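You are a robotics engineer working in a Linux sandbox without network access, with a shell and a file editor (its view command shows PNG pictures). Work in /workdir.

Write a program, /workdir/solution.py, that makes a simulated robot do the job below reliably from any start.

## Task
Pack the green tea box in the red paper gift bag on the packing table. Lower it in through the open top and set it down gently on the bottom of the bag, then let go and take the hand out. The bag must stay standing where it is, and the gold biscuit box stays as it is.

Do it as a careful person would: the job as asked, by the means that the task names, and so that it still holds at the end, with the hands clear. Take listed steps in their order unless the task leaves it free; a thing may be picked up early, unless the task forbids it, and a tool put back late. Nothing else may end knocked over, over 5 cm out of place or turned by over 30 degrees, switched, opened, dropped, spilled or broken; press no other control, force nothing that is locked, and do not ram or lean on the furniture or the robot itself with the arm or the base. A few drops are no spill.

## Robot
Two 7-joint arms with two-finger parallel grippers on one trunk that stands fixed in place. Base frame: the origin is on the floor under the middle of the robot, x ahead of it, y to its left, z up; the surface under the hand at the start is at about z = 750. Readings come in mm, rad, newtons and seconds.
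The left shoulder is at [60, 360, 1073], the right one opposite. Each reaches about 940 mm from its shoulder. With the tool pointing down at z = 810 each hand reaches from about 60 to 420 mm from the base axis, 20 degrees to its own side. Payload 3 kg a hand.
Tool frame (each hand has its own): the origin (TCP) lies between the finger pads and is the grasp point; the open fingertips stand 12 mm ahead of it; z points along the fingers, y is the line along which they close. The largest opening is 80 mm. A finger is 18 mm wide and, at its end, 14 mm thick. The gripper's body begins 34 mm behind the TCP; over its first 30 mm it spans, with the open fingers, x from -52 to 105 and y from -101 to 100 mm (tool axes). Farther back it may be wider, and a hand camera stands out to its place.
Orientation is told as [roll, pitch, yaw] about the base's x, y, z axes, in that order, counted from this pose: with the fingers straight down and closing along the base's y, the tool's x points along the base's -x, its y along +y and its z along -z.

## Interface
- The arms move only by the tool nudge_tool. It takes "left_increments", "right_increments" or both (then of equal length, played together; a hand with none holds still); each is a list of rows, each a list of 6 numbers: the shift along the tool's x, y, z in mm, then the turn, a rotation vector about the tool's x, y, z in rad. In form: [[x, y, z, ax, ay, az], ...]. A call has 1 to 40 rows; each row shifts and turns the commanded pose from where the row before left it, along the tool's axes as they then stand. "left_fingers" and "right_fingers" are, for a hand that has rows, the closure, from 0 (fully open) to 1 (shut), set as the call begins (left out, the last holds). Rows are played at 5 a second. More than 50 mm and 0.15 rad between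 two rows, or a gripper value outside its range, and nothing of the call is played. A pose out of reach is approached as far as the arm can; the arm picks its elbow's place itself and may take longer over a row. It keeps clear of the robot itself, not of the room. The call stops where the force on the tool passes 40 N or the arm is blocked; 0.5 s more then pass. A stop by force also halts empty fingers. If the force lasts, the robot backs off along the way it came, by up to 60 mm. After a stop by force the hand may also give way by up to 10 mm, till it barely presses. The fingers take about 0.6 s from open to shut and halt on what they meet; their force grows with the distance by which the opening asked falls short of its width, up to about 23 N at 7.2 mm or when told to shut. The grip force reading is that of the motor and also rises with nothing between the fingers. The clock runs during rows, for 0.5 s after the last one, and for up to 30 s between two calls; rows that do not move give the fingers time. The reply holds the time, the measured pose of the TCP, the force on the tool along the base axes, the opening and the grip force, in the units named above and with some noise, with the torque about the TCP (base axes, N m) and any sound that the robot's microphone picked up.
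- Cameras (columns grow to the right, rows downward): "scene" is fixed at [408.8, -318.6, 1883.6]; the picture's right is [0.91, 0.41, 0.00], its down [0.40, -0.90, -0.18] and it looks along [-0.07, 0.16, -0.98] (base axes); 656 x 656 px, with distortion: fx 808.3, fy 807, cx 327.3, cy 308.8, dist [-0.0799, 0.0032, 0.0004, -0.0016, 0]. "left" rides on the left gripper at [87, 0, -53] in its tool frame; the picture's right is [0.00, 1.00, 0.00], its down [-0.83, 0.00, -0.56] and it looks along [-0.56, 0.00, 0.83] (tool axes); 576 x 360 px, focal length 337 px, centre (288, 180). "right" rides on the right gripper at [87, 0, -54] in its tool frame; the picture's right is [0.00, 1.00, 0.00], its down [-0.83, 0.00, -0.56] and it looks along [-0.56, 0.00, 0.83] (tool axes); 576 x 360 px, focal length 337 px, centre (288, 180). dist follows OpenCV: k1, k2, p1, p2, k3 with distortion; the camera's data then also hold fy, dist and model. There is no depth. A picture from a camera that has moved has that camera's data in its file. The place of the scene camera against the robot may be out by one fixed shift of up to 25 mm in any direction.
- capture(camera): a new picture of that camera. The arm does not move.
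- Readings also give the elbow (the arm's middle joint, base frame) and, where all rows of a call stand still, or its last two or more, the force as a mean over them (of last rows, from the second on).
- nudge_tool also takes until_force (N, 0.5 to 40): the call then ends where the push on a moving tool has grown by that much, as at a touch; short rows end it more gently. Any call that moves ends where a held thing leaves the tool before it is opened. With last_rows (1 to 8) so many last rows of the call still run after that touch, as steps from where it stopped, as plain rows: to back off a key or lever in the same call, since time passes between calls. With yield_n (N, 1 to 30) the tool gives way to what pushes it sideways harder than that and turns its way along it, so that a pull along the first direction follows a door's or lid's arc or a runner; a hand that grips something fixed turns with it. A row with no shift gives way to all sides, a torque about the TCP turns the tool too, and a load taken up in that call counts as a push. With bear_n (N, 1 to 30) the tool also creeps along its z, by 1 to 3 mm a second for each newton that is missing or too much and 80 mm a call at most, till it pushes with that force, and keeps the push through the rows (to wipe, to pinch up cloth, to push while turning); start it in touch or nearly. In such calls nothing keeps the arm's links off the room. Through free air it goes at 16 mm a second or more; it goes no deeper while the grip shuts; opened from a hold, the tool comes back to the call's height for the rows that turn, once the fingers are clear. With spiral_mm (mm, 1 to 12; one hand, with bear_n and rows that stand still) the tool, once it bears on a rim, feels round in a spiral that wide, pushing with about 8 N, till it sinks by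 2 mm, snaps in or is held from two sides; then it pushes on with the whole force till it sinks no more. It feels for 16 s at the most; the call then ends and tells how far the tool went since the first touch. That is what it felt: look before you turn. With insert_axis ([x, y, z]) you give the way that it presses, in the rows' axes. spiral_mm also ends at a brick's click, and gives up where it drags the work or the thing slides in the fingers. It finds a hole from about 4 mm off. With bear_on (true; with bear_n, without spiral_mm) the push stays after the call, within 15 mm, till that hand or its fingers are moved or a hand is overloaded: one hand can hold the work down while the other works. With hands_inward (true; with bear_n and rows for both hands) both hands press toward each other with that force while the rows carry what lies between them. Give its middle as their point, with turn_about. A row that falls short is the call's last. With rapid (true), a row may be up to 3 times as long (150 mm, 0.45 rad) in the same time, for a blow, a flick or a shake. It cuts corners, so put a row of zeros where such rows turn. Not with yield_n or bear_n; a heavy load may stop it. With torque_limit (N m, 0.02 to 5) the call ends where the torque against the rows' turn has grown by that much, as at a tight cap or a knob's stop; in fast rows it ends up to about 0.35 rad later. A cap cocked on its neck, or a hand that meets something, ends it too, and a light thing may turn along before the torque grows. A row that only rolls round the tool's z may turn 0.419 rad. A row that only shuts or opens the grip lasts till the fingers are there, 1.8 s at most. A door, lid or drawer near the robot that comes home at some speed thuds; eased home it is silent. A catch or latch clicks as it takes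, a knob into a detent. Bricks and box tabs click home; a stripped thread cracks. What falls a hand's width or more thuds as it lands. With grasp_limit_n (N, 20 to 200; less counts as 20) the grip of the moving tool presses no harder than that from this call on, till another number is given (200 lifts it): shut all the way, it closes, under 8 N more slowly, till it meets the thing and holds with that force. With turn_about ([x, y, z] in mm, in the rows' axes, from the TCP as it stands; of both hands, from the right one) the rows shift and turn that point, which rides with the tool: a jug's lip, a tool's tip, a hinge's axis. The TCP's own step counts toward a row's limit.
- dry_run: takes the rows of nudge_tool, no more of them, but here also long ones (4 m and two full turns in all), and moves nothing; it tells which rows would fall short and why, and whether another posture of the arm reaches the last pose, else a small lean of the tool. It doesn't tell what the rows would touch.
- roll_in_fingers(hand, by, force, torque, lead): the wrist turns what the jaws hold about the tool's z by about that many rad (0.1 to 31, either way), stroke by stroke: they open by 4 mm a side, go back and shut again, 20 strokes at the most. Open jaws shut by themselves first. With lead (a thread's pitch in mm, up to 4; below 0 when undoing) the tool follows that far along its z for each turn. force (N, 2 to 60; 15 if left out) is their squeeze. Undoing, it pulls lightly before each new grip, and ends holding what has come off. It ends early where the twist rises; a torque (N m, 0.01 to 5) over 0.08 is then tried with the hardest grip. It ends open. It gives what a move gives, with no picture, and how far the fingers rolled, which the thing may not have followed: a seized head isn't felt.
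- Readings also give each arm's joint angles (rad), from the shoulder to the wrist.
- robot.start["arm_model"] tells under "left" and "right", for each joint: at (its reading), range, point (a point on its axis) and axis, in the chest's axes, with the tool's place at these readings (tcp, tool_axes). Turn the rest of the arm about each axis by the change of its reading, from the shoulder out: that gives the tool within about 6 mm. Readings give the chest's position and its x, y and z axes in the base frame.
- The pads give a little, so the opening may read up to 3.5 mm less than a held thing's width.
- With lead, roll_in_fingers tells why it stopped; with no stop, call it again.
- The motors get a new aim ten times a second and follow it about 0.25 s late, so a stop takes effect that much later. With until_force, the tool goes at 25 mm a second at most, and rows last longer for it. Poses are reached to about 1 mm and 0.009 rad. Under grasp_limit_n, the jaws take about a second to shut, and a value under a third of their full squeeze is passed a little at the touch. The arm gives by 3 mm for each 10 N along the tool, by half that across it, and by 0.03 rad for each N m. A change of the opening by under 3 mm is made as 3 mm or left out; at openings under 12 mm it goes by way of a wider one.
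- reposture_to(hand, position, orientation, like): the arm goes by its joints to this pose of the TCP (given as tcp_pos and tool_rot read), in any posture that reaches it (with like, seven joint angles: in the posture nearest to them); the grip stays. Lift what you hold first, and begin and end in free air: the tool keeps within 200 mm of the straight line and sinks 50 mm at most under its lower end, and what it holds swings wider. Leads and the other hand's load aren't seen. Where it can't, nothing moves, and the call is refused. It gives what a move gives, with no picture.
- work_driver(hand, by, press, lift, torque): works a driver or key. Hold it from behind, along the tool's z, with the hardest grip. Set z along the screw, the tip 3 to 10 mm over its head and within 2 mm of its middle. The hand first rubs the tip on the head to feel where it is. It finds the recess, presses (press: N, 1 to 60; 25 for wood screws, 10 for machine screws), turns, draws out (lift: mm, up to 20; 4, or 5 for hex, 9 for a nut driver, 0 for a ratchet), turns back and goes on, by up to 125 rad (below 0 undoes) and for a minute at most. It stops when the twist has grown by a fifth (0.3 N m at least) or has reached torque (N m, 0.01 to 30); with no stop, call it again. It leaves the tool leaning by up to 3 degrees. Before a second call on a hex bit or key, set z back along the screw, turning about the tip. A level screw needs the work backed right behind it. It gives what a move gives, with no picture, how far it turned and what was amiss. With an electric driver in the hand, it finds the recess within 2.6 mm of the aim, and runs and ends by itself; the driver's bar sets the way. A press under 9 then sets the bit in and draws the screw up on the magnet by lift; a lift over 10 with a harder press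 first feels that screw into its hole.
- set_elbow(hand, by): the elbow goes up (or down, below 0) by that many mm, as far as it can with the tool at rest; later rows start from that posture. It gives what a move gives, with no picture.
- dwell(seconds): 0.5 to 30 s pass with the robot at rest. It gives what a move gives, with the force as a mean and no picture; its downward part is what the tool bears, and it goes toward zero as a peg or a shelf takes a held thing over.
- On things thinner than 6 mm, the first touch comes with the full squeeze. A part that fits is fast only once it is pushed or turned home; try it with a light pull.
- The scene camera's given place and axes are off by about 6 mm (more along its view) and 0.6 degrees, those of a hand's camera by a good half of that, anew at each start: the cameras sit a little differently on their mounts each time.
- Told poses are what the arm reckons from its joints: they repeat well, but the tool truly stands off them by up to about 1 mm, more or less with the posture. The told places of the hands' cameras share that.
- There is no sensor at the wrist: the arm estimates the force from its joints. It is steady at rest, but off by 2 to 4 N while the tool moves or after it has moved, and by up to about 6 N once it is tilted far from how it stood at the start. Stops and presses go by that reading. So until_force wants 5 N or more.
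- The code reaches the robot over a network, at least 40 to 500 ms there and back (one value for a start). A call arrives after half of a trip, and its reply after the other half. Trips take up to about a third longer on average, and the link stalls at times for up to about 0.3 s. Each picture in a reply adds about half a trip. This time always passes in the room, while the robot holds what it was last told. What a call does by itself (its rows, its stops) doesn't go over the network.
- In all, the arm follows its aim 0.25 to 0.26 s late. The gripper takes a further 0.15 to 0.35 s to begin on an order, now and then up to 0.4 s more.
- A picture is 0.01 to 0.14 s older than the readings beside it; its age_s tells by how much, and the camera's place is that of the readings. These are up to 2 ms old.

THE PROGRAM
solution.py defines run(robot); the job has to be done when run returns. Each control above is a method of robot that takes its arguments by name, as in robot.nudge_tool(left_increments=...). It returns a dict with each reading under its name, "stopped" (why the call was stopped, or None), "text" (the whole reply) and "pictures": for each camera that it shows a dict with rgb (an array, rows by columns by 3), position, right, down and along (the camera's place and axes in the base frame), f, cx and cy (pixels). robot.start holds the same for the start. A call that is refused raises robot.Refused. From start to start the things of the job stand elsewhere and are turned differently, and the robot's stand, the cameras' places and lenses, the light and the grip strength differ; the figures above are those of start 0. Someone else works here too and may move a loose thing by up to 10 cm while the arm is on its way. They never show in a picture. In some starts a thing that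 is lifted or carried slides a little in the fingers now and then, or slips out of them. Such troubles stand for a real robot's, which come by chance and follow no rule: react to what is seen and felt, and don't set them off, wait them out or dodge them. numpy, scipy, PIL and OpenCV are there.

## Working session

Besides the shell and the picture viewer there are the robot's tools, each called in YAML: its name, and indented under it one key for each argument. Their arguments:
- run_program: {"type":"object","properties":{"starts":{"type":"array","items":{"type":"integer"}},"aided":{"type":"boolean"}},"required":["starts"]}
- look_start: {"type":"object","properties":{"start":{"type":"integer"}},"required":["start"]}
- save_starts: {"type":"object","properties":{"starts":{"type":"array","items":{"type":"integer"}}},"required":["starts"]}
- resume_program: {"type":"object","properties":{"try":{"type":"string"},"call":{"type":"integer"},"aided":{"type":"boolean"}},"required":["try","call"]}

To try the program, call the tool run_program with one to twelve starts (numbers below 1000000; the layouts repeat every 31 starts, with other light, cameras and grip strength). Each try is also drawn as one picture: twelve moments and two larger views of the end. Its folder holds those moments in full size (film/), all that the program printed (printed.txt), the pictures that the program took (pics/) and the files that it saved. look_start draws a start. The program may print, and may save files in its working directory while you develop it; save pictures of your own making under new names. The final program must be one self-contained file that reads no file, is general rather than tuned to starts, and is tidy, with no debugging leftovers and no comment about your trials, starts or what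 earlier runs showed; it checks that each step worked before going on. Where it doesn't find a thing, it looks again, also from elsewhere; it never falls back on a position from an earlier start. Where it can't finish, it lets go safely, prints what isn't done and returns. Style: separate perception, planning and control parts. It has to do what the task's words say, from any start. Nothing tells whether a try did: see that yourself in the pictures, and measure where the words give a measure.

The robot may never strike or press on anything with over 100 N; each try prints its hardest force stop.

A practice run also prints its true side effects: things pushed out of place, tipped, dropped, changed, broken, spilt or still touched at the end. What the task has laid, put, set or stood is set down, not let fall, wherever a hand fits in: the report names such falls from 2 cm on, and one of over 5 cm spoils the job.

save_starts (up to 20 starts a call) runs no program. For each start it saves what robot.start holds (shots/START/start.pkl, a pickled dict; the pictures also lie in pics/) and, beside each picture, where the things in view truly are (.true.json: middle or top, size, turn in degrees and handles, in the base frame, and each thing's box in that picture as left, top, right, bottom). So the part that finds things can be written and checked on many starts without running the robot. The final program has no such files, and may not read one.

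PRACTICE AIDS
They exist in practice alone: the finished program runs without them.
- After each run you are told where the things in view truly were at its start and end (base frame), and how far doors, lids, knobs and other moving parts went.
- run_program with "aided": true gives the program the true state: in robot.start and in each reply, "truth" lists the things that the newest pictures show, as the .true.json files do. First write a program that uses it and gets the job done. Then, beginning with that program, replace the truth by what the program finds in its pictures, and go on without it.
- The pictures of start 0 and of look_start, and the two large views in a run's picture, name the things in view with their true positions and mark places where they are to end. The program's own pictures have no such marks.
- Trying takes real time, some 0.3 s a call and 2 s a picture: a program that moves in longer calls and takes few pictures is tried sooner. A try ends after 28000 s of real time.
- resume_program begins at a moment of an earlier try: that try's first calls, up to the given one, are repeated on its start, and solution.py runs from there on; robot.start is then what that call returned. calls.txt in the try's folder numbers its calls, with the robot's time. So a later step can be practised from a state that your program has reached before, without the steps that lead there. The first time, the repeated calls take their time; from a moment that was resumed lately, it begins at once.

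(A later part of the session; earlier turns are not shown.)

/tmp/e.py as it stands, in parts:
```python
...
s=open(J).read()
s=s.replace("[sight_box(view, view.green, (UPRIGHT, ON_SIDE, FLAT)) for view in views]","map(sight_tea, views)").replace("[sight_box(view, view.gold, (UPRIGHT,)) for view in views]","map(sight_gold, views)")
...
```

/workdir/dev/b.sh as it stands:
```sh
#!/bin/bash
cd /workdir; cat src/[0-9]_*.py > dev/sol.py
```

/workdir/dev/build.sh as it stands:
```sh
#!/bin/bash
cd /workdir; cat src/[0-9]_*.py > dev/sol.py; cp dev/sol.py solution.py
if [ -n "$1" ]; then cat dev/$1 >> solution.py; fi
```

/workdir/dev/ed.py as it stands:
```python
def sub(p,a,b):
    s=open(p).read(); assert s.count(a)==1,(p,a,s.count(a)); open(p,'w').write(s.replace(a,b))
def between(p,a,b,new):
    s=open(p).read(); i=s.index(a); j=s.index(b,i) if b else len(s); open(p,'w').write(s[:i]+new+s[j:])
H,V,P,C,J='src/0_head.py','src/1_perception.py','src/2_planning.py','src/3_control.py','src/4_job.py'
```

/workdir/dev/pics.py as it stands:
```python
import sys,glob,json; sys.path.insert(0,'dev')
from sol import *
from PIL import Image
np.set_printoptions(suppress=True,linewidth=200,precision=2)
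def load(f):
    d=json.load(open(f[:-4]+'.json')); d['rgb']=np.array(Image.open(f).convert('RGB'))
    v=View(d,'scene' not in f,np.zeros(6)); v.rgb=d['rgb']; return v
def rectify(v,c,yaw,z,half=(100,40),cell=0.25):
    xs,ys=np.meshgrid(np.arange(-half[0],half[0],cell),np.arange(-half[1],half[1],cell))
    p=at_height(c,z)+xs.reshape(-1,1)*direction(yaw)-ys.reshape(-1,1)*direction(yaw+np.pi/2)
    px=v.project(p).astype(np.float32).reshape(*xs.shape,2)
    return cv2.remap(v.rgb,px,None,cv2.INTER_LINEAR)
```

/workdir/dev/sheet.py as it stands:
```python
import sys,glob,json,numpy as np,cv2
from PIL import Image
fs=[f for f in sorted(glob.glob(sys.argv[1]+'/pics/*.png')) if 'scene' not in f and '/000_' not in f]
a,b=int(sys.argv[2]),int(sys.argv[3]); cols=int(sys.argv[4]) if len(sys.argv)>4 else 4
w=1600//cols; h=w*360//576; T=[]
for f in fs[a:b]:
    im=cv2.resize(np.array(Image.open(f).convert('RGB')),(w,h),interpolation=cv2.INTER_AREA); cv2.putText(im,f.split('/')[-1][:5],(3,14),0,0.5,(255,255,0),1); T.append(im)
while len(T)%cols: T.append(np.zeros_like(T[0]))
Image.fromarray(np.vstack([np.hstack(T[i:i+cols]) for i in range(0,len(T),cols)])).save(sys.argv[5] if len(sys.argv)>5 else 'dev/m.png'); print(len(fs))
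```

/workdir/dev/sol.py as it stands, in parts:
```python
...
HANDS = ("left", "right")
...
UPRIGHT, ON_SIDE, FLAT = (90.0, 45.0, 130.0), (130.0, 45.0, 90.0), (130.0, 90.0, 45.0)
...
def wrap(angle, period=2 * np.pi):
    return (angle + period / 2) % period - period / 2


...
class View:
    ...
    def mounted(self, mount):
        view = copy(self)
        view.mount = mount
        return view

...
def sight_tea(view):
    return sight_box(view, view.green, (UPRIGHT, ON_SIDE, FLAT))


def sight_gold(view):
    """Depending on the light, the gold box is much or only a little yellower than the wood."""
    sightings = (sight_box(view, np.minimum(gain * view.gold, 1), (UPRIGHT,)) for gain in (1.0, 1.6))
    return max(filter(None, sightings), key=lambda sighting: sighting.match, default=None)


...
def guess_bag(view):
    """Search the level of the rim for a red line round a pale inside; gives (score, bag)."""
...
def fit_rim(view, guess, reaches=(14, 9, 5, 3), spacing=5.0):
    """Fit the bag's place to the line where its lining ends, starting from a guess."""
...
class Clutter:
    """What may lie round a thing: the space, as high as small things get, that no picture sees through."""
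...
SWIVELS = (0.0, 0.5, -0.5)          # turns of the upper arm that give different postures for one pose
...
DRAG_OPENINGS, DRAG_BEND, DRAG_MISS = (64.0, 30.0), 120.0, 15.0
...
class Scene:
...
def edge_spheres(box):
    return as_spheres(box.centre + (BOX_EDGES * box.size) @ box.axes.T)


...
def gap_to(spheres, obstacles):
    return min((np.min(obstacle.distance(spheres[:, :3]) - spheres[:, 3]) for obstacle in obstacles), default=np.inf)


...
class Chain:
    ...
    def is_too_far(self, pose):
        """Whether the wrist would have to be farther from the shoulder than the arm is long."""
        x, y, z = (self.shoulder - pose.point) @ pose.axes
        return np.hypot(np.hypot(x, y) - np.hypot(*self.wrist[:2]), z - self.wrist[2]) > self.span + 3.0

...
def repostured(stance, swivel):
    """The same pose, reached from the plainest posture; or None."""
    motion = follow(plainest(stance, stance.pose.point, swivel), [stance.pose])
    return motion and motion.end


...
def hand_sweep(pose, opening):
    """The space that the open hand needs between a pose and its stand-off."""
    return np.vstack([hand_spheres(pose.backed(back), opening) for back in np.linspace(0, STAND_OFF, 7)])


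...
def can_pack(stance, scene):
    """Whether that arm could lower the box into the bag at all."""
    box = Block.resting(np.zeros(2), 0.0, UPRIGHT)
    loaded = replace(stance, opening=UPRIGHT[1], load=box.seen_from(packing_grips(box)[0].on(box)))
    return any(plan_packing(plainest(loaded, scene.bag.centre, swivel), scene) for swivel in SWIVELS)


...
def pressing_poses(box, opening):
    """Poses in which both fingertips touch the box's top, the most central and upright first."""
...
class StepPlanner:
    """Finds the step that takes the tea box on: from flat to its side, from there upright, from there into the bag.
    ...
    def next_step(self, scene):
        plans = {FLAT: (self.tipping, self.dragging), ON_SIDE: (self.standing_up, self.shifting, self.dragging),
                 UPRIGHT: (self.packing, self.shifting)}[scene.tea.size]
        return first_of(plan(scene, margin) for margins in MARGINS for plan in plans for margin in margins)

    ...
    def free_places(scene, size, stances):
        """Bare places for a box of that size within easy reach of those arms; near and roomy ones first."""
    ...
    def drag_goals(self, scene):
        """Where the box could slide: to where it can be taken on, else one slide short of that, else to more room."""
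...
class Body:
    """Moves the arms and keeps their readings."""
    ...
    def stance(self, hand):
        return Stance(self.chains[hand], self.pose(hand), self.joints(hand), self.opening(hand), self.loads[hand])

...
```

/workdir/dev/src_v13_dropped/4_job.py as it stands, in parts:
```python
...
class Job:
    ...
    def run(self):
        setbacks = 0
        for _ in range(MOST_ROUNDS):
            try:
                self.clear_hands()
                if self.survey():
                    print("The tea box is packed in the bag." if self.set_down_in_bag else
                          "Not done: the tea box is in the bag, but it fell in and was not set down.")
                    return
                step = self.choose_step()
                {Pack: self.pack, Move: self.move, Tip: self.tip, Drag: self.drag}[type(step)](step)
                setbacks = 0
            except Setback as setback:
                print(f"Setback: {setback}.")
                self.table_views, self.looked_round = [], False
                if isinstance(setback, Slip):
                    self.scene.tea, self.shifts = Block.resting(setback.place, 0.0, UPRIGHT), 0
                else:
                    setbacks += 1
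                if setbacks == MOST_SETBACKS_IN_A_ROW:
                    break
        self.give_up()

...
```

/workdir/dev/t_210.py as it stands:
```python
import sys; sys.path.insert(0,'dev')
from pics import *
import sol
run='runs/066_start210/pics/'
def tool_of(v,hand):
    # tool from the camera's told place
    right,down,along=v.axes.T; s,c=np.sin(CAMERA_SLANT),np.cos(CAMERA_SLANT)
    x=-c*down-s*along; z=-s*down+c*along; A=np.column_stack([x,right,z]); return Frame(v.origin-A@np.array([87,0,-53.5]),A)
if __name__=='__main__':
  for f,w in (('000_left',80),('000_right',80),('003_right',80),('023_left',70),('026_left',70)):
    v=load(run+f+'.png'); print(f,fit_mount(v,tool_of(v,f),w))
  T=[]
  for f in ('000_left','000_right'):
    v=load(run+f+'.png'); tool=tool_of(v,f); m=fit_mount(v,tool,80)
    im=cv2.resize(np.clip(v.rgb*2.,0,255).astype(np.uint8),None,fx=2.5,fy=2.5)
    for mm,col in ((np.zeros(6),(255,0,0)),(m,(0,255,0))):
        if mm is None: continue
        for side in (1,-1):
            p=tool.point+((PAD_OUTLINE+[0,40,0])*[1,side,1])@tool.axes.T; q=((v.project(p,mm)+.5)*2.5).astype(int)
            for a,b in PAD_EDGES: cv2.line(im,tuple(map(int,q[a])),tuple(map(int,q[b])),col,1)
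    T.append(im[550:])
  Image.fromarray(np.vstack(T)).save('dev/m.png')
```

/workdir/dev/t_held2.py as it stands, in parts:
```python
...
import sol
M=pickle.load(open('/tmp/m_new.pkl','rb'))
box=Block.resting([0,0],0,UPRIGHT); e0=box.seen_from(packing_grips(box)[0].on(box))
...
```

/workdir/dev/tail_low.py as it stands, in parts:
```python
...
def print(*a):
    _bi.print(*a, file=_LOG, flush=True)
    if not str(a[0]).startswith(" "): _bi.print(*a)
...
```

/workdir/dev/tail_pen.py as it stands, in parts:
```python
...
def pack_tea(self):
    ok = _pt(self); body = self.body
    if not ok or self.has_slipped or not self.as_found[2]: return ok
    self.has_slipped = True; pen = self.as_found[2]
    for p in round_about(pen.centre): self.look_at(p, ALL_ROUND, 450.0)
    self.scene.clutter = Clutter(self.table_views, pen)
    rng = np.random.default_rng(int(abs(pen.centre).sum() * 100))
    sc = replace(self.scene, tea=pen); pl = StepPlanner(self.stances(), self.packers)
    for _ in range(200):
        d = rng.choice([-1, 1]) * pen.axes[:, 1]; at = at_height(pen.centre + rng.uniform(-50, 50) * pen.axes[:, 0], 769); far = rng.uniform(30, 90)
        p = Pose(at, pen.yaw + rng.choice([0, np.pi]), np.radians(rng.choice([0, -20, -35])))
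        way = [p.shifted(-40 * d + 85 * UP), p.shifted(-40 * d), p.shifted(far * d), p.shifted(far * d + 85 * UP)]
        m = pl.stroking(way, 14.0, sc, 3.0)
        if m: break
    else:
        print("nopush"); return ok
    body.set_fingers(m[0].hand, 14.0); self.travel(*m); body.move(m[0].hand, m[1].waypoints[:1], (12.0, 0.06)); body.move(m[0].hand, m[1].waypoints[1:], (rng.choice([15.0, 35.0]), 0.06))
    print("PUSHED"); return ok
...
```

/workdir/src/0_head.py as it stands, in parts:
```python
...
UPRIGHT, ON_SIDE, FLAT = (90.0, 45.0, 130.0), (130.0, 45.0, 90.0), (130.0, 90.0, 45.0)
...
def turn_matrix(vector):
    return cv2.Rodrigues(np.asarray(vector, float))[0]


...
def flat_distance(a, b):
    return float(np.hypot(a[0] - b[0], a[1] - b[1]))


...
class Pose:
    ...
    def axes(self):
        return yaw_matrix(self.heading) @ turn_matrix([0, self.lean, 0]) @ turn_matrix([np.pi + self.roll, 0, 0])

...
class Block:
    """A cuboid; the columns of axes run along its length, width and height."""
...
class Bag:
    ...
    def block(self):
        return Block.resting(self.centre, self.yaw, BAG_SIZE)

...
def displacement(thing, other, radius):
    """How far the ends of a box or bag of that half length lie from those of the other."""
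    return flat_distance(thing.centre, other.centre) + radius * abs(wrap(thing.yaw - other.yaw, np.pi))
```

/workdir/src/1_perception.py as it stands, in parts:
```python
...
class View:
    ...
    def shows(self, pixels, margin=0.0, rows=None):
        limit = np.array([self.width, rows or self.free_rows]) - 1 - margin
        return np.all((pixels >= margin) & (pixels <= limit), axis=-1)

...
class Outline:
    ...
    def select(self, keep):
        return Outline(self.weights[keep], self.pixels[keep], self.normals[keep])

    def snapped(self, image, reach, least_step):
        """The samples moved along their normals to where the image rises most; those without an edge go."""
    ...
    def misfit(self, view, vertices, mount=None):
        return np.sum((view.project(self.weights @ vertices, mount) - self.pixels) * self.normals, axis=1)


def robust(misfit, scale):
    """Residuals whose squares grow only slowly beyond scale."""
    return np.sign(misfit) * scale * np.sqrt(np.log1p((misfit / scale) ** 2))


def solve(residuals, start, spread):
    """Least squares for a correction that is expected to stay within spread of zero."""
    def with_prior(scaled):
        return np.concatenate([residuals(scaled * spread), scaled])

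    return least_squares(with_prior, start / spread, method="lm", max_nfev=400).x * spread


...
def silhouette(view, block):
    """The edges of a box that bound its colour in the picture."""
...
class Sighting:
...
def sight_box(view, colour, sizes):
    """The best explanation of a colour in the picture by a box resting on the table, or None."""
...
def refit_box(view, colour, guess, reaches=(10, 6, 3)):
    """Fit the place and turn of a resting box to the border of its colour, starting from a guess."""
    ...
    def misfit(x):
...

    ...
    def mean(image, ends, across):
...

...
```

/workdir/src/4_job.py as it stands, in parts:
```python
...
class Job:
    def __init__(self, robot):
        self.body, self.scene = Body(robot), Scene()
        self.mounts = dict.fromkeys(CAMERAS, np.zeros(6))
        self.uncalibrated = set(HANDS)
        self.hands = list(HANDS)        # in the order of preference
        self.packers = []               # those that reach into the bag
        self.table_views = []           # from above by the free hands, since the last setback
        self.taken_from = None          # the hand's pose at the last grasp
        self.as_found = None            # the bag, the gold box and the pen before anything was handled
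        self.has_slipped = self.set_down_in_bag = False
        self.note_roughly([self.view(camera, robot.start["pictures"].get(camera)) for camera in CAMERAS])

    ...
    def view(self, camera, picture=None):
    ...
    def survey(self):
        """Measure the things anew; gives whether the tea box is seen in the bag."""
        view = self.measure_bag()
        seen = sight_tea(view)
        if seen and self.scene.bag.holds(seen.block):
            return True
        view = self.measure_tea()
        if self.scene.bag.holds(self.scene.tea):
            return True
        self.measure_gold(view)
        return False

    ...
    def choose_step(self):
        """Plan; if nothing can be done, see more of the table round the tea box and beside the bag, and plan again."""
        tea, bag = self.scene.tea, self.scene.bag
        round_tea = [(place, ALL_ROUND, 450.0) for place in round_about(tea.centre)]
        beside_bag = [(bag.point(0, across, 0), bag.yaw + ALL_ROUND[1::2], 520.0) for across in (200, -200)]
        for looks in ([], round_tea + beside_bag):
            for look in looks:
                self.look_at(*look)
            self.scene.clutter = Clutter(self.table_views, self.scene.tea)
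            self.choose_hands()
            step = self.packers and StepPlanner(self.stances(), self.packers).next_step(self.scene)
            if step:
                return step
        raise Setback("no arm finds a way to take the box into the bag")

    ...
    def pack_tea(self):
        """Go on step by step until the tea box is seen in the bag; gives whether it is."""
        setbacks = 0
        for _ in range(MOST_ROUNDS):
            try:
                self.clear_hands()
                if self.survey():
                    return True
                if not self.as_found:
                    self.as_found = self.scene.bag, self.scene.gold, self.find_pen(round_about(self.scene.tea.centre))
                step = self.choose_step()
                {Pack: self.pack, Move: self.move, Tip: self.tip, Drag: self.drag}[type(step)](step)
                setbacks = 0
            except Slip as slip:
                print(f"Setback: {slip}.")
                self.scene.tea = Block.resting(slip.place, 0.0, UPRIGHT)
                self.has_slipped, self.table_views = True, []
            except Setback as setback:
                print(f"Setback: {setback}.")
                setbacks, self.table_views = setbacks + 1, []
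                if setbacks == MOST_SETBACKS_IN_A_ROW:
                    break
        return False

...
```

View /workdir/dev/m.png

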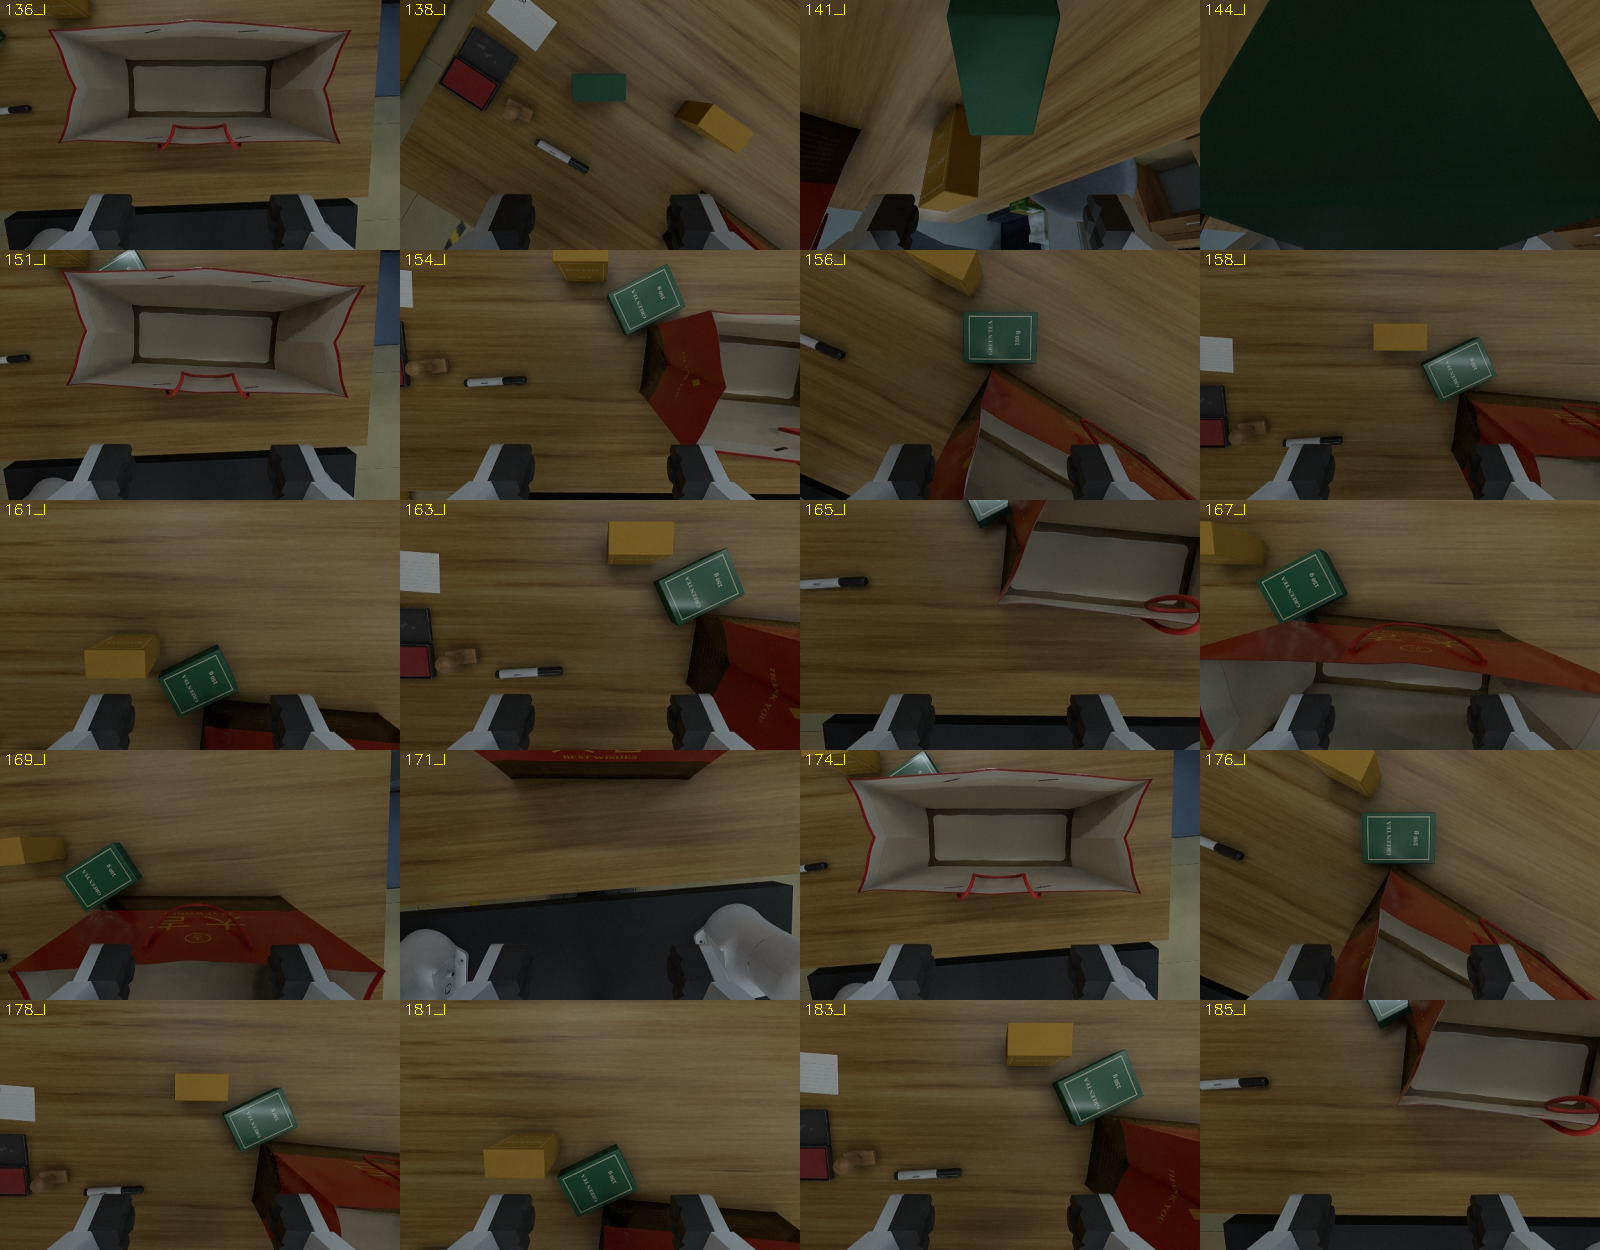

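```bash
cd /workdir && cat > dev/t_wedge.py <<'E'
import sys,glob,pickle,time; sys.path.insert(0,'dev')
from t_210 import *
import sol
np.set_printoptions(precision=0)
M=pickle.load(open('/tmp/m_new.pkl','rb'))
def V(k): 
    f=glob.glob(f'runs/066_start207/pics/{k:03d}_*.png')[0]; return load(f).mounted(M[207,'left'])
vs=[V(k) for k in (151,154,156,158,161,163,165,167,169,171)]
bag=fit_rim(vs[0],guess_bag(vs[0])[1]).bag; tea=sight_tea(vs[2]).block; gold=sight_gold(vs[3]).block
sc=Scene(bag,tea,gold,Clutter(vs,tea)); print(bag.centre,np.degrees(bag.yaw),tea.centre,np.degrees(tea.yaw),gold.centre,np.degrees(gold.yaw))
d=pickle.load(open(f'shots/{207%31}/start.pkl','rb'))
class R: start=d
B=Body(R); pres=[B.stance(h) for h in HANDS]; st=pres+[s for s in (repostured(p,w) for p in pres for w in SWIVELS) if s]
P=StepPlanner(st,[h for h in HANDS if can_pack(B.stance(h),sc)])
if __name__=='__main__':
  print('gaps',[gap_to(edge_spheres(tea),[o]) for o in sc.bystanders])
  for margin in (12,6,1,-8):
    pr=[(o,p) for o in DRAG_OPENINGS for p in pressing_poses(tea,o) if not all(s.chain.is_too_far(p) for s in st) and gap_to(hand_sweep(p,o),sc.bystanders)>margin]
    print(margin,len(pr),[(o,round(np.degrees(wrap(p.heading))),round(np.degrees(p.lean))) for o,p in pr[:12]])
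  t=time.time(); G=list(islice(P.drag_goals(sc),40)); print(len(G),time.time()-t,[(g.centre[:2],round(np.degrees(g.yaw))) for g in G])
  pl=P.free_places(sc,FLAT,st); print(len(pl),pl[:10])
  t=time.time(); print(P.next_step(sc),time.time()-t)
E
python dev/t_wedge.py
```

```text
[ 500.  -87. 1046.] -95.21628313824861 [638. 103. 772.] 116.2653160937128 [704. 230. 815.] 90.09083273184872
gaps [np.float64(-1.1714060249746012), np.float64(31.923683246745746), np.float64(25.37014389038086)]
12 10 [(64.0, 26, 15), (64.0, -34, 30), (30.0, -34, 45), (30.0, 146, -45), (30.0, 26, 15), (30.0, -34, 30), (30.0, -4, 30), (30.0, -124, -30), (30.0, -4, 30), (30.0, -124, -15)]
6 23 [(64.0, 26, 30), (64.0, -34, 45), (64.0, 146, -45), (64.0, 26, 15), (64.0, 86, 15), (64.0, -34, 30), (30.0, 26, 30), (30.0, 86, 30), (30.0, -94, -30), (30.0, -34, 45), (30.0, 146, -45), (30.0, 26, 15)]
1 34 [(64.0, 26, 30), (64.0, 86, 30), (64.0, -94, -30), (64.0, -34, 45), (64.0, 146, -45), (64.0, 26, 15), (64.0, 86, 15), (64.0, -34, 15), (64.0, -34, 30), (30.0, 26, 30), (30.0, 86, 30), (30.0, -94, -30)]
-8 73 [(64.0, -4, 15), (64.0, 86, 15), (64.0, -94, -15), (64.0, 176, -15), (64.0, -34, 30), (64.0, 26, 30), (64.0, 86, 30), (64.0, -94, -30), (64.0, 146, -30), (64.0, -34, 45), (64.0, 146, -45), (64.0, 26, 30)]
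40 2.7804176807403564 [(array([550., 270.]), 146), (array([550., 300.]), 146), (array([550., 240.]), 146), (array([550., 270.]), 146), (array([520., 270.]), 146), (array([550., 300.]), 146), (array([550., 240.]), 146), (array([550., 240.]), 176), (array([580., 210.]), 146), (array([580., 180.]), 146), (array([550., 270.]), 146), (array([550., 270.]), 176), (array([580., 240.]), 116), (array([580., 270.]), 116), (array([610., 390.]), 56), (array([580., 300.]), 116), (array([580., 300.]), 86), (array([520., 270.]), 146), (array([520., 270.]), 176), (array([580., 330.]), 116), (array([610., 360.]), 56), (array([550., 300.]), 116), (array([550., 300.]), 146), (array([490., 270.]), -155), (array([580., 390.]), 86), (array([580., 420.]), 56), (array([550., 240.]), 176), (array([610., 360.]), 56), (array([580., 300.]), 86), (array([610., 390.]), 56), (array([580., 330.]), 86), (array([580., 360.]), 86), (array([580., 390.]), 86), (array([550., 240.]), 146), (array([580., 420.]), 86), (array([ 700., -120.]), 56), (array([550., 270.]), 176), (array([520., 270.]), 176), (array([550., 270.]), 146), (array([610., 330.]), 56)]
152 [[550. 240. 750.]
 [520. 240. 750.]
 [550. 210. 750.]
 [580. 210. 750.]
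 [520. 210. 750.]
 [490. 240. 750.]
 [580. 180. 750.]
 [550. 270. 750.]
 [580. 240. 750.]
 [460. 240. 750.]]
Drag(approach=Motion(start=Stance(chain=<sol.Chain object at 0x7fb5e4fc6120>, pose=Pose(point=array([ 392.,  286., 1362.]), heading=np.float64(3.141592653589793), lean=np.float64(0.0), roll=np.float64(0.0)), joints=array([-1., -1.,  0.,  2.,  0.,  2., -0.]), opening=30.0, load=None), waypoints=[Pose(point=array([ 392.,  286., 1362.]), heading=np.float64(3.141592653589793), lean=np.float64(0.0), roll=np.float64(0.0)), Pose(point=array([ 436.,  263., 1318.]), heading=np.float64(3.1307288984754673), lean=np.float64(-0.04363323129985823), roll=np.float64(0.0)), Pose(point=array([ 480.,  240., 1275.]), heading=np.float64(3.119865143361142), lean=np.float64(-0.08726646259971646), roll=np.float64(0.0)), Pose(point=array([ 524.,  217., 1232.]), heading=np.float64(3.109001388246816), lean=np.float64(-0.1308996938995747), roll=np.float64(0.0)), Pose(point=array([ 568.,  194., 1189.]), heading=np.float64(3.0981376331324904), lean=np.float64(-0.17453292519943292), roll=np.float64(0.0)), Pose(point=array([ 612.,  171., 1146.]), heading=np.float64(3.087273878018165), lean=np.float64(-0.21816615649929116), roll=np.float64(0.0)), Pose(point=array([ 657.,  148., 1103.]), heading=np.float64(3.076410122903839), lean=np.float64(-0.2617993877991494), roll=np.float64(0.0)), Pose(point=array([657., 148., 891.]), heading=np.float64(9.359595430083425), lean=np.float64(-0.2617993877991494), roll=0.0)], stances=[Stance(chain=<sol.Chain object at 0x7fb5e4fc6120>, pose=Pose(point=array([ 392.,  286., 1362.]), heading=np.float64(3.141592653589793), lean=np.float64(0.0), roll=np.float64(0.0)), joints=array([-1., -1.,  0.,  2.,  0.,  2., -0.]), opening=30.0, load=None), Stance(chain=<sol.Chain object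 at 0x7fb5e4fc6120>, pose=Pose(point=array([ 414.,  274., 1340.]), heading=np.float64(3.1361607760326304), lean=np.float64(-0.021816615649929115), roll=np.float64(0.0)), joints=array([-1., -1.,  1.,  2.,  0.,  2., -0.]), opening=30.0, load=None), Stance(chain=<sol.Chain object at 0x7fb5e4fc6120>, pose=Pose(point=array([ 436.,  263., 1318.]), heading=np.float64(3.1307288984754673), lean=np.float64(-0.04363323129985823), roll=np.float64(0.0)), joints=array([-1., -1.,  1.,  2.,  0.,  2., -0.]), opening=30.0, load=None), Stance(chain=<sol.Chain object at 0x7fb5e4fc6120>, pose=Pose(point=array([ 458.,  251., 1297.]), heading=np.float64(3.1252970209183046), lean=np.float64(-0.06544984694978734), roll=np.float64(0.0)), joints=array([-1., -1.,  1.,  2.,  0.,  2., -0.]), opening=30.0, load=None), Stance(chain=<sol.Chain object at 0x7fb5e4fc6120>, pose=Pose(point=array([ 480.,  240., 1275.]), heading=np.float64(3.119865143361142), lean=np.float64(-0.08726646259971646), roll=np.float64(0.0)), joints=array([-1., -0.,  1.,  2.,  0.,  2., -0.]), opening=30.0, load=None), Stance(chain=<sol.Chain object at 0x7fb5e4fc6120>, pose=Pose(point=array([ 502.,  228., 1254.]), heading=np.float64(3.114433265803979), lean=np.float64(-0.10908307824964558), roll=np.float64(0.0)), joints=array([-1., -0.,  1.,  2.,  0.,  2.,  0.]), opening=30.0, load=None), Stance(chain=<sol.Chain object at 0x7fb5e4fc6120>, pose=Pose(point=array([ 524.,  217., 1232.]), heading=np.float64(3.109001388246816), lean=np.float64(-0.1308996938995747), roll=np.float64(0.0)), joints=array([-1., -0.,  1.,  2.,  0.,  2.,  0.]), opening=30.0, load=None), Stance(chain=<sol.Chain object at 0x7fb5e4fc6120>, pose=Pose(point=array([ 546.,  205., 1210.]), heading=np.float64(3.1035695106896535), lean=np.float64(-0.15271630954950383), roll=np.float64(0.0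)), joints=array([-1., -0.,  1.,  2.,  0.,  2.,  0.]), opening=30.0, load=None), Stance(chain=<sol.Chain object at 0x7fb5e4fc6120>, pose=Pose(point=array([ 568.,  194., 1189.]), heading=np.float64(3.0981376331324904), lean=np.float64(-0.17453292519943292), roll=np.float64(0.0)), joints=array([-1.,  0.,  1.,  2., -0.,  2.,  0.]), opening=30.0, load=None), Stance(chain=<sol.Chain object at 0x7fb5e4fc6120>, pose=Pose(point=array([ 590.,  182., 1167.]), heading=np.float64(3.0927057555753277), lean=np.float64(-0.19634954084936204), roll=np.float64(0.0)), joints=array([-1.,  0.,  1.,  2., -0.,  2.,  0.]), opening=30.0, load=None), Stance(chain=<sol.Chain object at 0x7fb5e4fc6120>, pose=Pose(point=array([ 612.,  171., 1146.]), heading=np.float64(3.087273878018165), lean=np.float64(-0.21816615649929116), roll=np.float64(0.0)), joints=array([-1.,  0.,  1.,  2., -0.,  2.,  0.]), opening=30.0, load=None), Stance(chain=<sol.Chain object at 0x7fb5e4fc6120>, pose=Pose(point=array([ 635.,  159., 1124.]), heading=np.float64(3.081842000461002), lean=np.float64(-0.23998277214922029), roll=np.float64(0.0)), joints=array([-0.,  1.,  1.,  1., -0.,  2.,  1.]), opening=30.0, load=None), Stance(chain=<sol.Chain object at 0x7fb5e4fc6120>, pose=Pose(point=array([ 657.,  148., 1103.]), heading=np.float64(3.076410122903839), lean=np.float64(-0.2617993877991494), roll=np.float64(0.0)), joints=array([-0.,  1.,  1.,  1., -0.,  2.,  1.]), opening=30.0, load=None), Stance(chain=<sol.Chain object at 0x7fb5e4fc6120>, pose=Pose(point=array([ 657.,  148., 1060.]), heading=np.float64(3.076410122903839), lean=np.float64(-0.2617993877991494), roll=np.float64(0.0)), joints=array([-0.,  1.,  1.,  1., -0.,  2.,  1.]), opening=30.0, load=None), Stance(chain=<sol.Chain object at 0x7fb5e4fc6120>, pose=Pose(point=array([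 657.,  148., 1018.]), heading=np.float64(3.076410122903839), lean=np.float64(-0.2617993877991494), roll=np.float64(0.0)), joints=array([-0.,  1.,  1.,  2., -0.,  1.,  1.]), opening=30.0, load=None), Stance(chain=<sol.Chain object at 0x7fb5e4fc6120>, pose=Pose(point=array([657., 148., 976.]), heading=np.float64(3.076410122903839), lean=np.float64(-0.2617993877991494), roll=np.float64(0.0)), joints=array([-0.,  1.,  1.,  2., -0.,  1.,  1.]), opening=30.0, load=None), Stance(chain=<sol.Chain object at 0x7fb5e4fc6120>, pose=Pose(point=array([657., 148., 933.]), heading=np.float64(3.076410122903839), lean=np.float64(-0.2617993877991494), roll=np.float64(0.0)), joints=array([-0.,  1.,  1.,  2., -1.,  1.,  1.]), opening=30.0, load=None), Stance(chain=<sol.Chain object at 0x7fb5e4fc6120>, pose=Pose(point=array([657., 148., 891.]), heading=np.float64(3.076410122903839), lean=np.float64(-0.2617993877991494), roll=np.float64(0.0)), joints=array([-0.,  1.,  1.,  2., -1.,  1.,  1.]), opening=30.0, load=None)]), stroke=Motion(start=Stance(chain=<sol.Chain object at 0x7fb5e4fc6120>, pose=Pose(point=array([657., 148., 891.]), heading=np.float64(3.076410122903839), lean=np.float64(-0.2617993877991494), roll=np.float64(0.0)), joints=array([-0.,  1.,  1.,  2., -1.,  1.,  1.]), opening=30.0, load=None), waypoints=[Pose(point=array([635., 149., 809.]), heading=np.float64(9.359595430083425), lean=np.float64(-0.2617993877991494), roll=0.0), Pose(point=array([621., 170., 809.]), heading=np.float64(9.425045277033213), lean=np.float64(-0.2617993877991494), roll=0.0), Pose(point=array([607., 190., 809.]), heading=np.float64(9.490495123982999), lean=np.float64(-0.2617993877991494), roll=0.0), Pose(point=array([593., 210., 809.]), heading=np.float64(9.555944970932787), lean=np.float64(-0.2617993877991494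), roll=0.0), Pose(point=array([579., 230., 809.]), heading=np.float64(9.621394817882575), lean=np.float64(-0.2617993877991494), roll=0.0), Pose(point=array([565., 250., 809.]), heading=np.float64(9.686844664832362), lean=np.float64(-0.2617993877991494), roll=0.0), Pose(point=array([551., 269., 809.]), heading=np.float64(9.75229451178215), lean=np.float64(-0.2617993877991494), roll=0.0), Pose(point=array([538., 289., 809.]), heading=np.float64(9.817744358731936), lean=np.float64(-0.2617993877991494), roll=0.0), Pose(point=array([524., 308., 809.]), heading=np.float64(9.883194205681724), lean=np.float64(-0.2617993877991494), roll=0.0), Pose(point=array([524., 308., 894.]), heading=np.float64(9.883194205681724), lean=np.float64(-0.2617993877991494), roll=0.0)], stances=[Stance(chain=<sol.Chain object at 0x7fb5e4fc6120>, pose=Pose(point=array([646., 148., 850.]), heading=np.float64(3.076410122903839), lean=np.float64(-0.2617993877991494), roll=np.float64(0.0)), joints=array([-0.,  1.,  1.,  2., -1.,  1.,  1.]), opening=30.0, load=None), Stance(chain=<sol.Chain object at 0x7fb5e4fc6120>, pose=Pose(point=array([635., 149., 809.]), heading=np.float64(3.076410122903839), lean=np.float64(-0.2617993877991494), roll=np.float64(0.0)), joints=array([-0.,  1.,  1.,  2., -1.,  1.,  1.]), opening=30.0, load=None), Stance(chain=<sol.Chain object at 0x7fb5e4fc6120>, pose=Pose(point=array([621., 170., 809.]), heading=np.float64(3.141859969853627), lean=np.float64(-0.2617993877991494), roll=np.float64(0.0)), joints=array([-0.,  1.,  1.,  2., -1.,  1.,  1.]), opening=30.0, load=None), Stance(chain=<sol.Chain object at 0x7fb5e4fc6120>, pose=Pose(point=array([607., 190., 809.]), heading=np.float64(3.207309816803413), lean=np.float64(-0.2617993877991494), roll=np.float64(0.0)), joints=array([-0.,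  1.,  1.,  2., -1.,  1.,  1.]), opening=30.0, load=None), Stance(chain=<sol.Chain object at 0x7fb5e4fc6120>, pose=Pose(point=array([593., 210., 809.]), heading=np.float64(3.2727596637532006), lean=np.float64(-0.2617993877991494), roll=np.float64(0.0)), joints=array([-1.,  1.,  1.,  2., -1.,  1.,  1.]), opening=30.0, load=None), Stance(chain=<sol.Chain object at 0x7fb5e4fc6120>, pose=Pose(point=array([579., 230., 809.]), heading=np.float64(3.3382095107029883), lean=np.float64(-0.2617993877991494), roll=np.float64(0.0)), joints=array([-1.,  1.,  1.,  2., -1.,  1.,  1.]), opening=30.0, load=None), Stance(chain=<sol.Chain object at 0x7fb5e4fc6120>, pose=Pose(point=array([565., 250., 809.]), heading=np.float64(3.403659357652776), lean=np.float64(-0.2617993877991494), roll=np.float64(0.0)), joints=array([-1.,  1.,  1.,  2., -1.,  1.,  1.]), opening=30.0, load=None), Stance(chain=<sol.Chain object at 0x7fb5e4fc6120>, pose=Pose(point=array([551., 269., 809.]), heading=np.float64(3.469109204602564), lean=np.float64(-0.2617993877991494), roll=np.float64(0.0)), joints=array([-1.,  1.,  1.,  2., -1.,  1.,  1.]), opening=30.0, load=None), Stance(chain=<sol.Chain object at 0x7fb5e4fc6120>, pose=Pose(point=array([538., 289., 809.]), heading=np.float64(3.5345590515523497), lean=np.float64(-0.2617993877991494), roll=np.float64(0.0)), joints=array([-1.,  1.,  1.,  2., -1.,  1.,  1.]), opening=30.0, load=None), Stance(chain=<sol.Chain object at 0x7fb5e4fc6120>, pose=Pose(point=array([524., 308., 809.]), heading=np.float64(3.6000088985021375), lean=np.float64(-0.2617993877991494), roll=np.float64(0.0)), joints=array([-1.,  1.,  1.,  2., -0.,  1.,  1.]), opening=30.0, load=None), Stance(chain=<sol.Chain object at 0x7fb5e4fc6120>, pose=Pose(point=array([524., 308., 851.]), heading=np.float64(3.6000088985021375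), lean=np.float64(-0.2617993877991494), roll=np.float64(0.0)), joints=array([-1.,  0.,  1.,  2., -0.,  1.,  1.]), opening=30.0, load=None), Stance(chain=<sol.Chain object at 0x7fb5e4fc6120>, pose=Pose(point=array([524., 308., 894.]), heading=np.float64(3.6000088985021375), lean=np.float64(-0.2617993877991494), roll=np.float64(0.0)), joints=array([-1.,  0.,  1.,  2., -0.,  1.,  1.]), opening=30.0, load=None)]), after=Block(centre=array([550., 270., 772.]), axes=array([[-1., -1.,  0.],
       [ 1., -1.,  0.],
       [ 0.,  0.,  1.]]), size=(130.0, 90.0, 45.0))) 4.973995208740234
```

```bash
cd /workdir && python - <<'E'
import sys; sys.path.insert(0,'dev')
from ed import *
sub(J,"# from above by the free hands, since the last setback","# from above by the free hands, since anything was last handled")
sub(J,'''        """Measure the things anew; gives whether the tea box is seen in the bag."""
''','''        """Measure the things anew; gives whether the tea box is seen in the bag."""
        self.table_views = []
''')
sub(J,"self.has_slipped, self.table_views = True, []","self.has_slipped = True")
sub(J,"setbacks, self.table_views = setbacks + 1, []","setbacks += 1")
sub(J,'''"""Plan; if nothing can be done, see more of the table round the tea box and beside the bag, and plan again."""''',
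'''"""See the table round the tea box and beside the bag, and plan; an upright box mostly needs no such looks."""''')
sub(J,"for looks in ([], round_tea + beside_bag):","for looks in [[]] * (tea.size == UPRIGHT) + [round_tea + beside_bag]:")
E
cp dev/tail.py dev/tail_dump.py; cat >> dev/tail_dump.py <<'E'
_next = StepPlanner.next_step
_DUMPS = []
def next_step(self, scene):
    t = _time.process_time(); r = _next(self, scene); print(f"    planned {type(r).__name__} {_time.process_time()-t:.0f}s")
    _DUMPS.append(dict(bag=(scene.bag.centre, scene.bag.yaw), tea=vars(scene.tea), gold=scene.gold and vars(scene.gold), clutter=vars(scene.clutter), packers=[s.chain.hand for s in self.packing_stances], stances=[(s.chain.hand, s.joints, s.opening) for s in self.stances]))
    _pickle.dump(_DUMPS, open("dumps.pkl", "wb"))
    return r
StepPlanner.next_step = next_step
MOST_SETBACKS_IN_A_ROW = 3
E
bash dev/build.sh dev/tail_dump.py; sed -n 108,119p runs/066_start207/calls.txt
cat > dev/t_tilt.py <<'E'
import sys,glob,pickle,json,os; sys.path.insert(0,'dev')
from t_210 import *
M=pickle.load(open('/tmp/m_new.pkl','rb'))
def tilted(view,guess,reaches=(6,4,3)):
    def moved(x): return Block(guess.centre+x[:3],turn_matrix(x[3:])@guess.axes,guess.size)
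    x=np.zeros(6)
    for reach in reaches:
        o=silhouette(view,moved(x)); o=o.select(view.shows(o.pixels,3)); f=o.snapped(-view.green,reach,0.25)
        x=solve(lambda y: robust(f.misfit(view,moved(y).corners),reach/3),x,np.array([20,20,20,.2,.2,.3]))
    return moved(x),np.sum(np.abs(f.misfit(view,moved(x).corners))<1.5)/len(o.pixels)
def work(j):
    d=json.load(open(j)); n=int(j.split('/')[1].split('start')[1]); h='left' if 'left' in j else 'right'
    if (n,h) not in M or not 1150<d['position'][2]<1260: return
    v=load(j[:-5]+'.png').mounted(M[n,h]); a=(v.green>.5).mean()
    if not 0.025<a<0.07: return
    s=sight_box(v,v.green,(FLAT,))
    if not s or not s.whole or s.match<0.8 or flat_distance(s.block.centre,v.origin)>150: return
    b,m=tilted(v,s.block); return j[5:-5],s.match,m,b.centre[2]-s.block.centre[2],np.degrees(np.arccos(b.axes[2,2]))
if __name__=='__main__':
    from multiprocessing import Pool
    J=[j for j in sorted(glob.glob('runs/05[47]*/pics/*.json')+glob.glob('runs/058*/pics/*.json')+glob.glob('runs/06[46]*/pics/*.json')) if 'scene' not in j and '/000_' not in j and 'true' not in j]
    R=[r for r in Pool(2).map(work,J) if r]; pickle.dump(R,open('/tmp/tilt.pkl','wb')); A=np.array([r[1:] for r in R]); print(len(R)); print(np.percentile(A,[0,5,25,50,75,90,95,100],axis=0))
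    for r in R:
        if r[3]>5 or r[4]>3.5: print(r[0],np.round(r[1:],2))
E
bash dev/b.sh; time python dev/t_tilt.py
```

```text
108 353.4 s nudge_tool
109 353.8 s capture
110 359.2 s nudge_tool
111 359.5 s capture
112 362.0 s nudge_tool
113 364.1 s nudge_tool
114 367.4 s nudge_tool
115 371.5 s nudge_tool
116 373.7 s nudge_tool
117 377.5 s nudge_tool
118 377.8 s capture
119 382.3 s nudge_tool
67
[[ 0.82  0.82 -6.44  0.17]
 [ 0.87  0.91 -5.17  0.6 ]
 [ 0.95  0.99 -3.45  1.66]
 [ 0.97  1.   -2.15  2.69]
 [ 0.98  1.    3.06  5.99]
 [ 0.99  1.    6.4   9.65]
 [ 0.99  1.    8.41 10.64]
 [ 0.99  1.   12.24 11.48]]
058_start126/pics/132_right [ 0.88  0.98 12.24 11.26]
058_start126/pics/147_right [0.95 0.97 7.75 5.51]
058_start188/pics/145_right [ 0.94  0.99  6.31 10.24]
064_start135/pics/055_right [ 0.97  1.   -3.7   6.41]
064_start135/pics/249_right [ 0.96  1.   -2.71  6.01]
064_start135/pics/265_right [ 0.95  1.   -3.15  4.17]
064_start136/pics/176_right [0.87 0.91 4.59 9.17]
064_start136/pics/194_right [0.84 0.85 4.29 7.63]
064_start136/pics/196_right [0.82 0.82 4.42 8.53]
064_start136/pics/198_right [0.99 1.   4.45 9.59]
064_start136/pics/213_right [ 0.88  0.91  3.84 10.81]
064_start136/pics/223_right [ 0.86  0.91  3.48 10.9 ]
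064_start136/pics/236_right [0.96 1.   6.53 9.75]
064_start177/pics/141_right [0.97 1.   5.1  6.27]
064_start180/pics/073_left [0.97 0.98 2.99 5.98]
066_start201/pics/037_right [ 0.9   0.95  6.9  11.48]
066_start201/pics/113_right [ 0.98  1.   -0.84  5.01]
066_start201/pics/128_right [ 0.97  0.99 -1.55  3.5 ]
066_start201/pics/206_right [0.93 0.99 8.8  9.22]
066_start201/pics/215_right [0.93 1.   8.69 9.94]
066_start201/pics/223_right [0.91 1.   8.69 9.01]
066_start201/pics/255_right [ 0.98  0.99 -2.09  3.5 ]
066_start207/pics/029_left [0.99 0.98 5.47 7.65]
066_start207/pics/156_left [0.99 1.   1.95 4.25]
066_start207/pics/176_left [0.99 0.99 3.14 4.52]
066_start207/pics/216_left [0.99 0.99 2.14 4.39]
066_start207/pics/236_left [0.99 0.99 2.24 4.83]cat: dev/dev/tail_dump.py: No such file or directory

real	0m4.730s
user	0m8.244s
sys	0m0.428s
```

resume_program:
  try: "066_start207"
  call: 116

```text
start 207: the program ran to its end; ended at 1740 s after 479 calls; force stops 1, the hardest at 40 N; side effects: none; picture: runs/067_start207/film.png
truly, at the start (base frame, mm): tea box middle [566.0, 319.0, 815.0], turned -164.0 degrees; red gift bag middle [501.0, -50.0, 883.0]; red cord middle [437.0, -46.0, 1009.0]
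truly, at the end (base frame, mm): tea box middle [494.0, -34.0, 816.0], turned -10.0 degrees; red gift bag middle [503.0, -87.0, 883.0]; red cord middle [438.0, -81.0, 1009.0]; marker pen middle [465.0, 430.0, 759.0], turned -86.0 degrees; rubber stamp middle [500.0, 565.0, 789.0], turned -85.0 degrees
Setback: a move of the left hand ended early (stopped in row 3 (left hand): the force on the tool passed its limit at 40 N (the readings are from after the stop); the commanded pose is now the measured one).
Setback: no arm finds a way to take the box into the bag.
Setback: no arm finds a way to take the box into the bag.
Setback: no arm finds a way to take the box into the bag.
Setback: the load slipped out of the fingers.
Setback: the load slipped out of the fingers.
Setback: the load slipped out of the fingers.
Setback: the load slipped out of the fingers.
The tea box is packed in the bag.
```

```bash
cd /workdir; cat dev/build.sh; sed -n 115,135p runs/067_start207/calls.txt | tr '\n' ';'; python - <<'E'
import sys,glob,pickle; sys.path.insert(0,'dev')
from t_210 import *
M=pickle.load(open('/tmp/m_new.pkl','rb'))
def V(k): 
    f=glob.glob(f'runs/066_start201/pics/{k:03d}_*.png')[0]; return load(f).mounted(M[201,'left' if 'left' in f else 'right'])
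for a,b in ((37,43),(206,210),(215,217),(223,227),(240,244)):
    t=sight_tea(V(a)).block; v=V(b); s=refit_box(v,v.green,t,(40,20,12,8)); print(a,b,round(s.match,2),round(displacement(s.block,t,45),1))
E
python dev/sheet.py runs/067_start207 0 54 6
```

```text
#!/bin/bash
cd /workdir; cat src/[0-9]_*.py > dev/sol.py; cp dev/sol.py solution.py
if [ -n "$1" ]; then cat dev/$1 >> solution.py; fi
115 371.5 s nudge_tool;116 373.7 s nudge_tool;117 374.1 s capture;118 374.7 s capture;119 375.5 s capture;120 381.6 s nudge_tool;121 382.0 s capture;122 385.1 s nudge_tool;123 385.5 s capture;124 388.4 s nudge_tool;125 388.7 s capture;126 392.7 s nudge_tool;127 393.1 s capture;128 396.9 s nudge_tool;129 397.3 s capture;130 401.2 s nudge_tool;131 401.5 s capture;132 404.2 s nudge_tool;133 404.5 s capture;134 408.4 s nudge_tool;135 408.7 s capture;37 43 0.72 4.7
206 210 0.59 7.7
215 217 0.59 8.1
223 227 0.65 7.8
240 244 1.0 3.9
182
```

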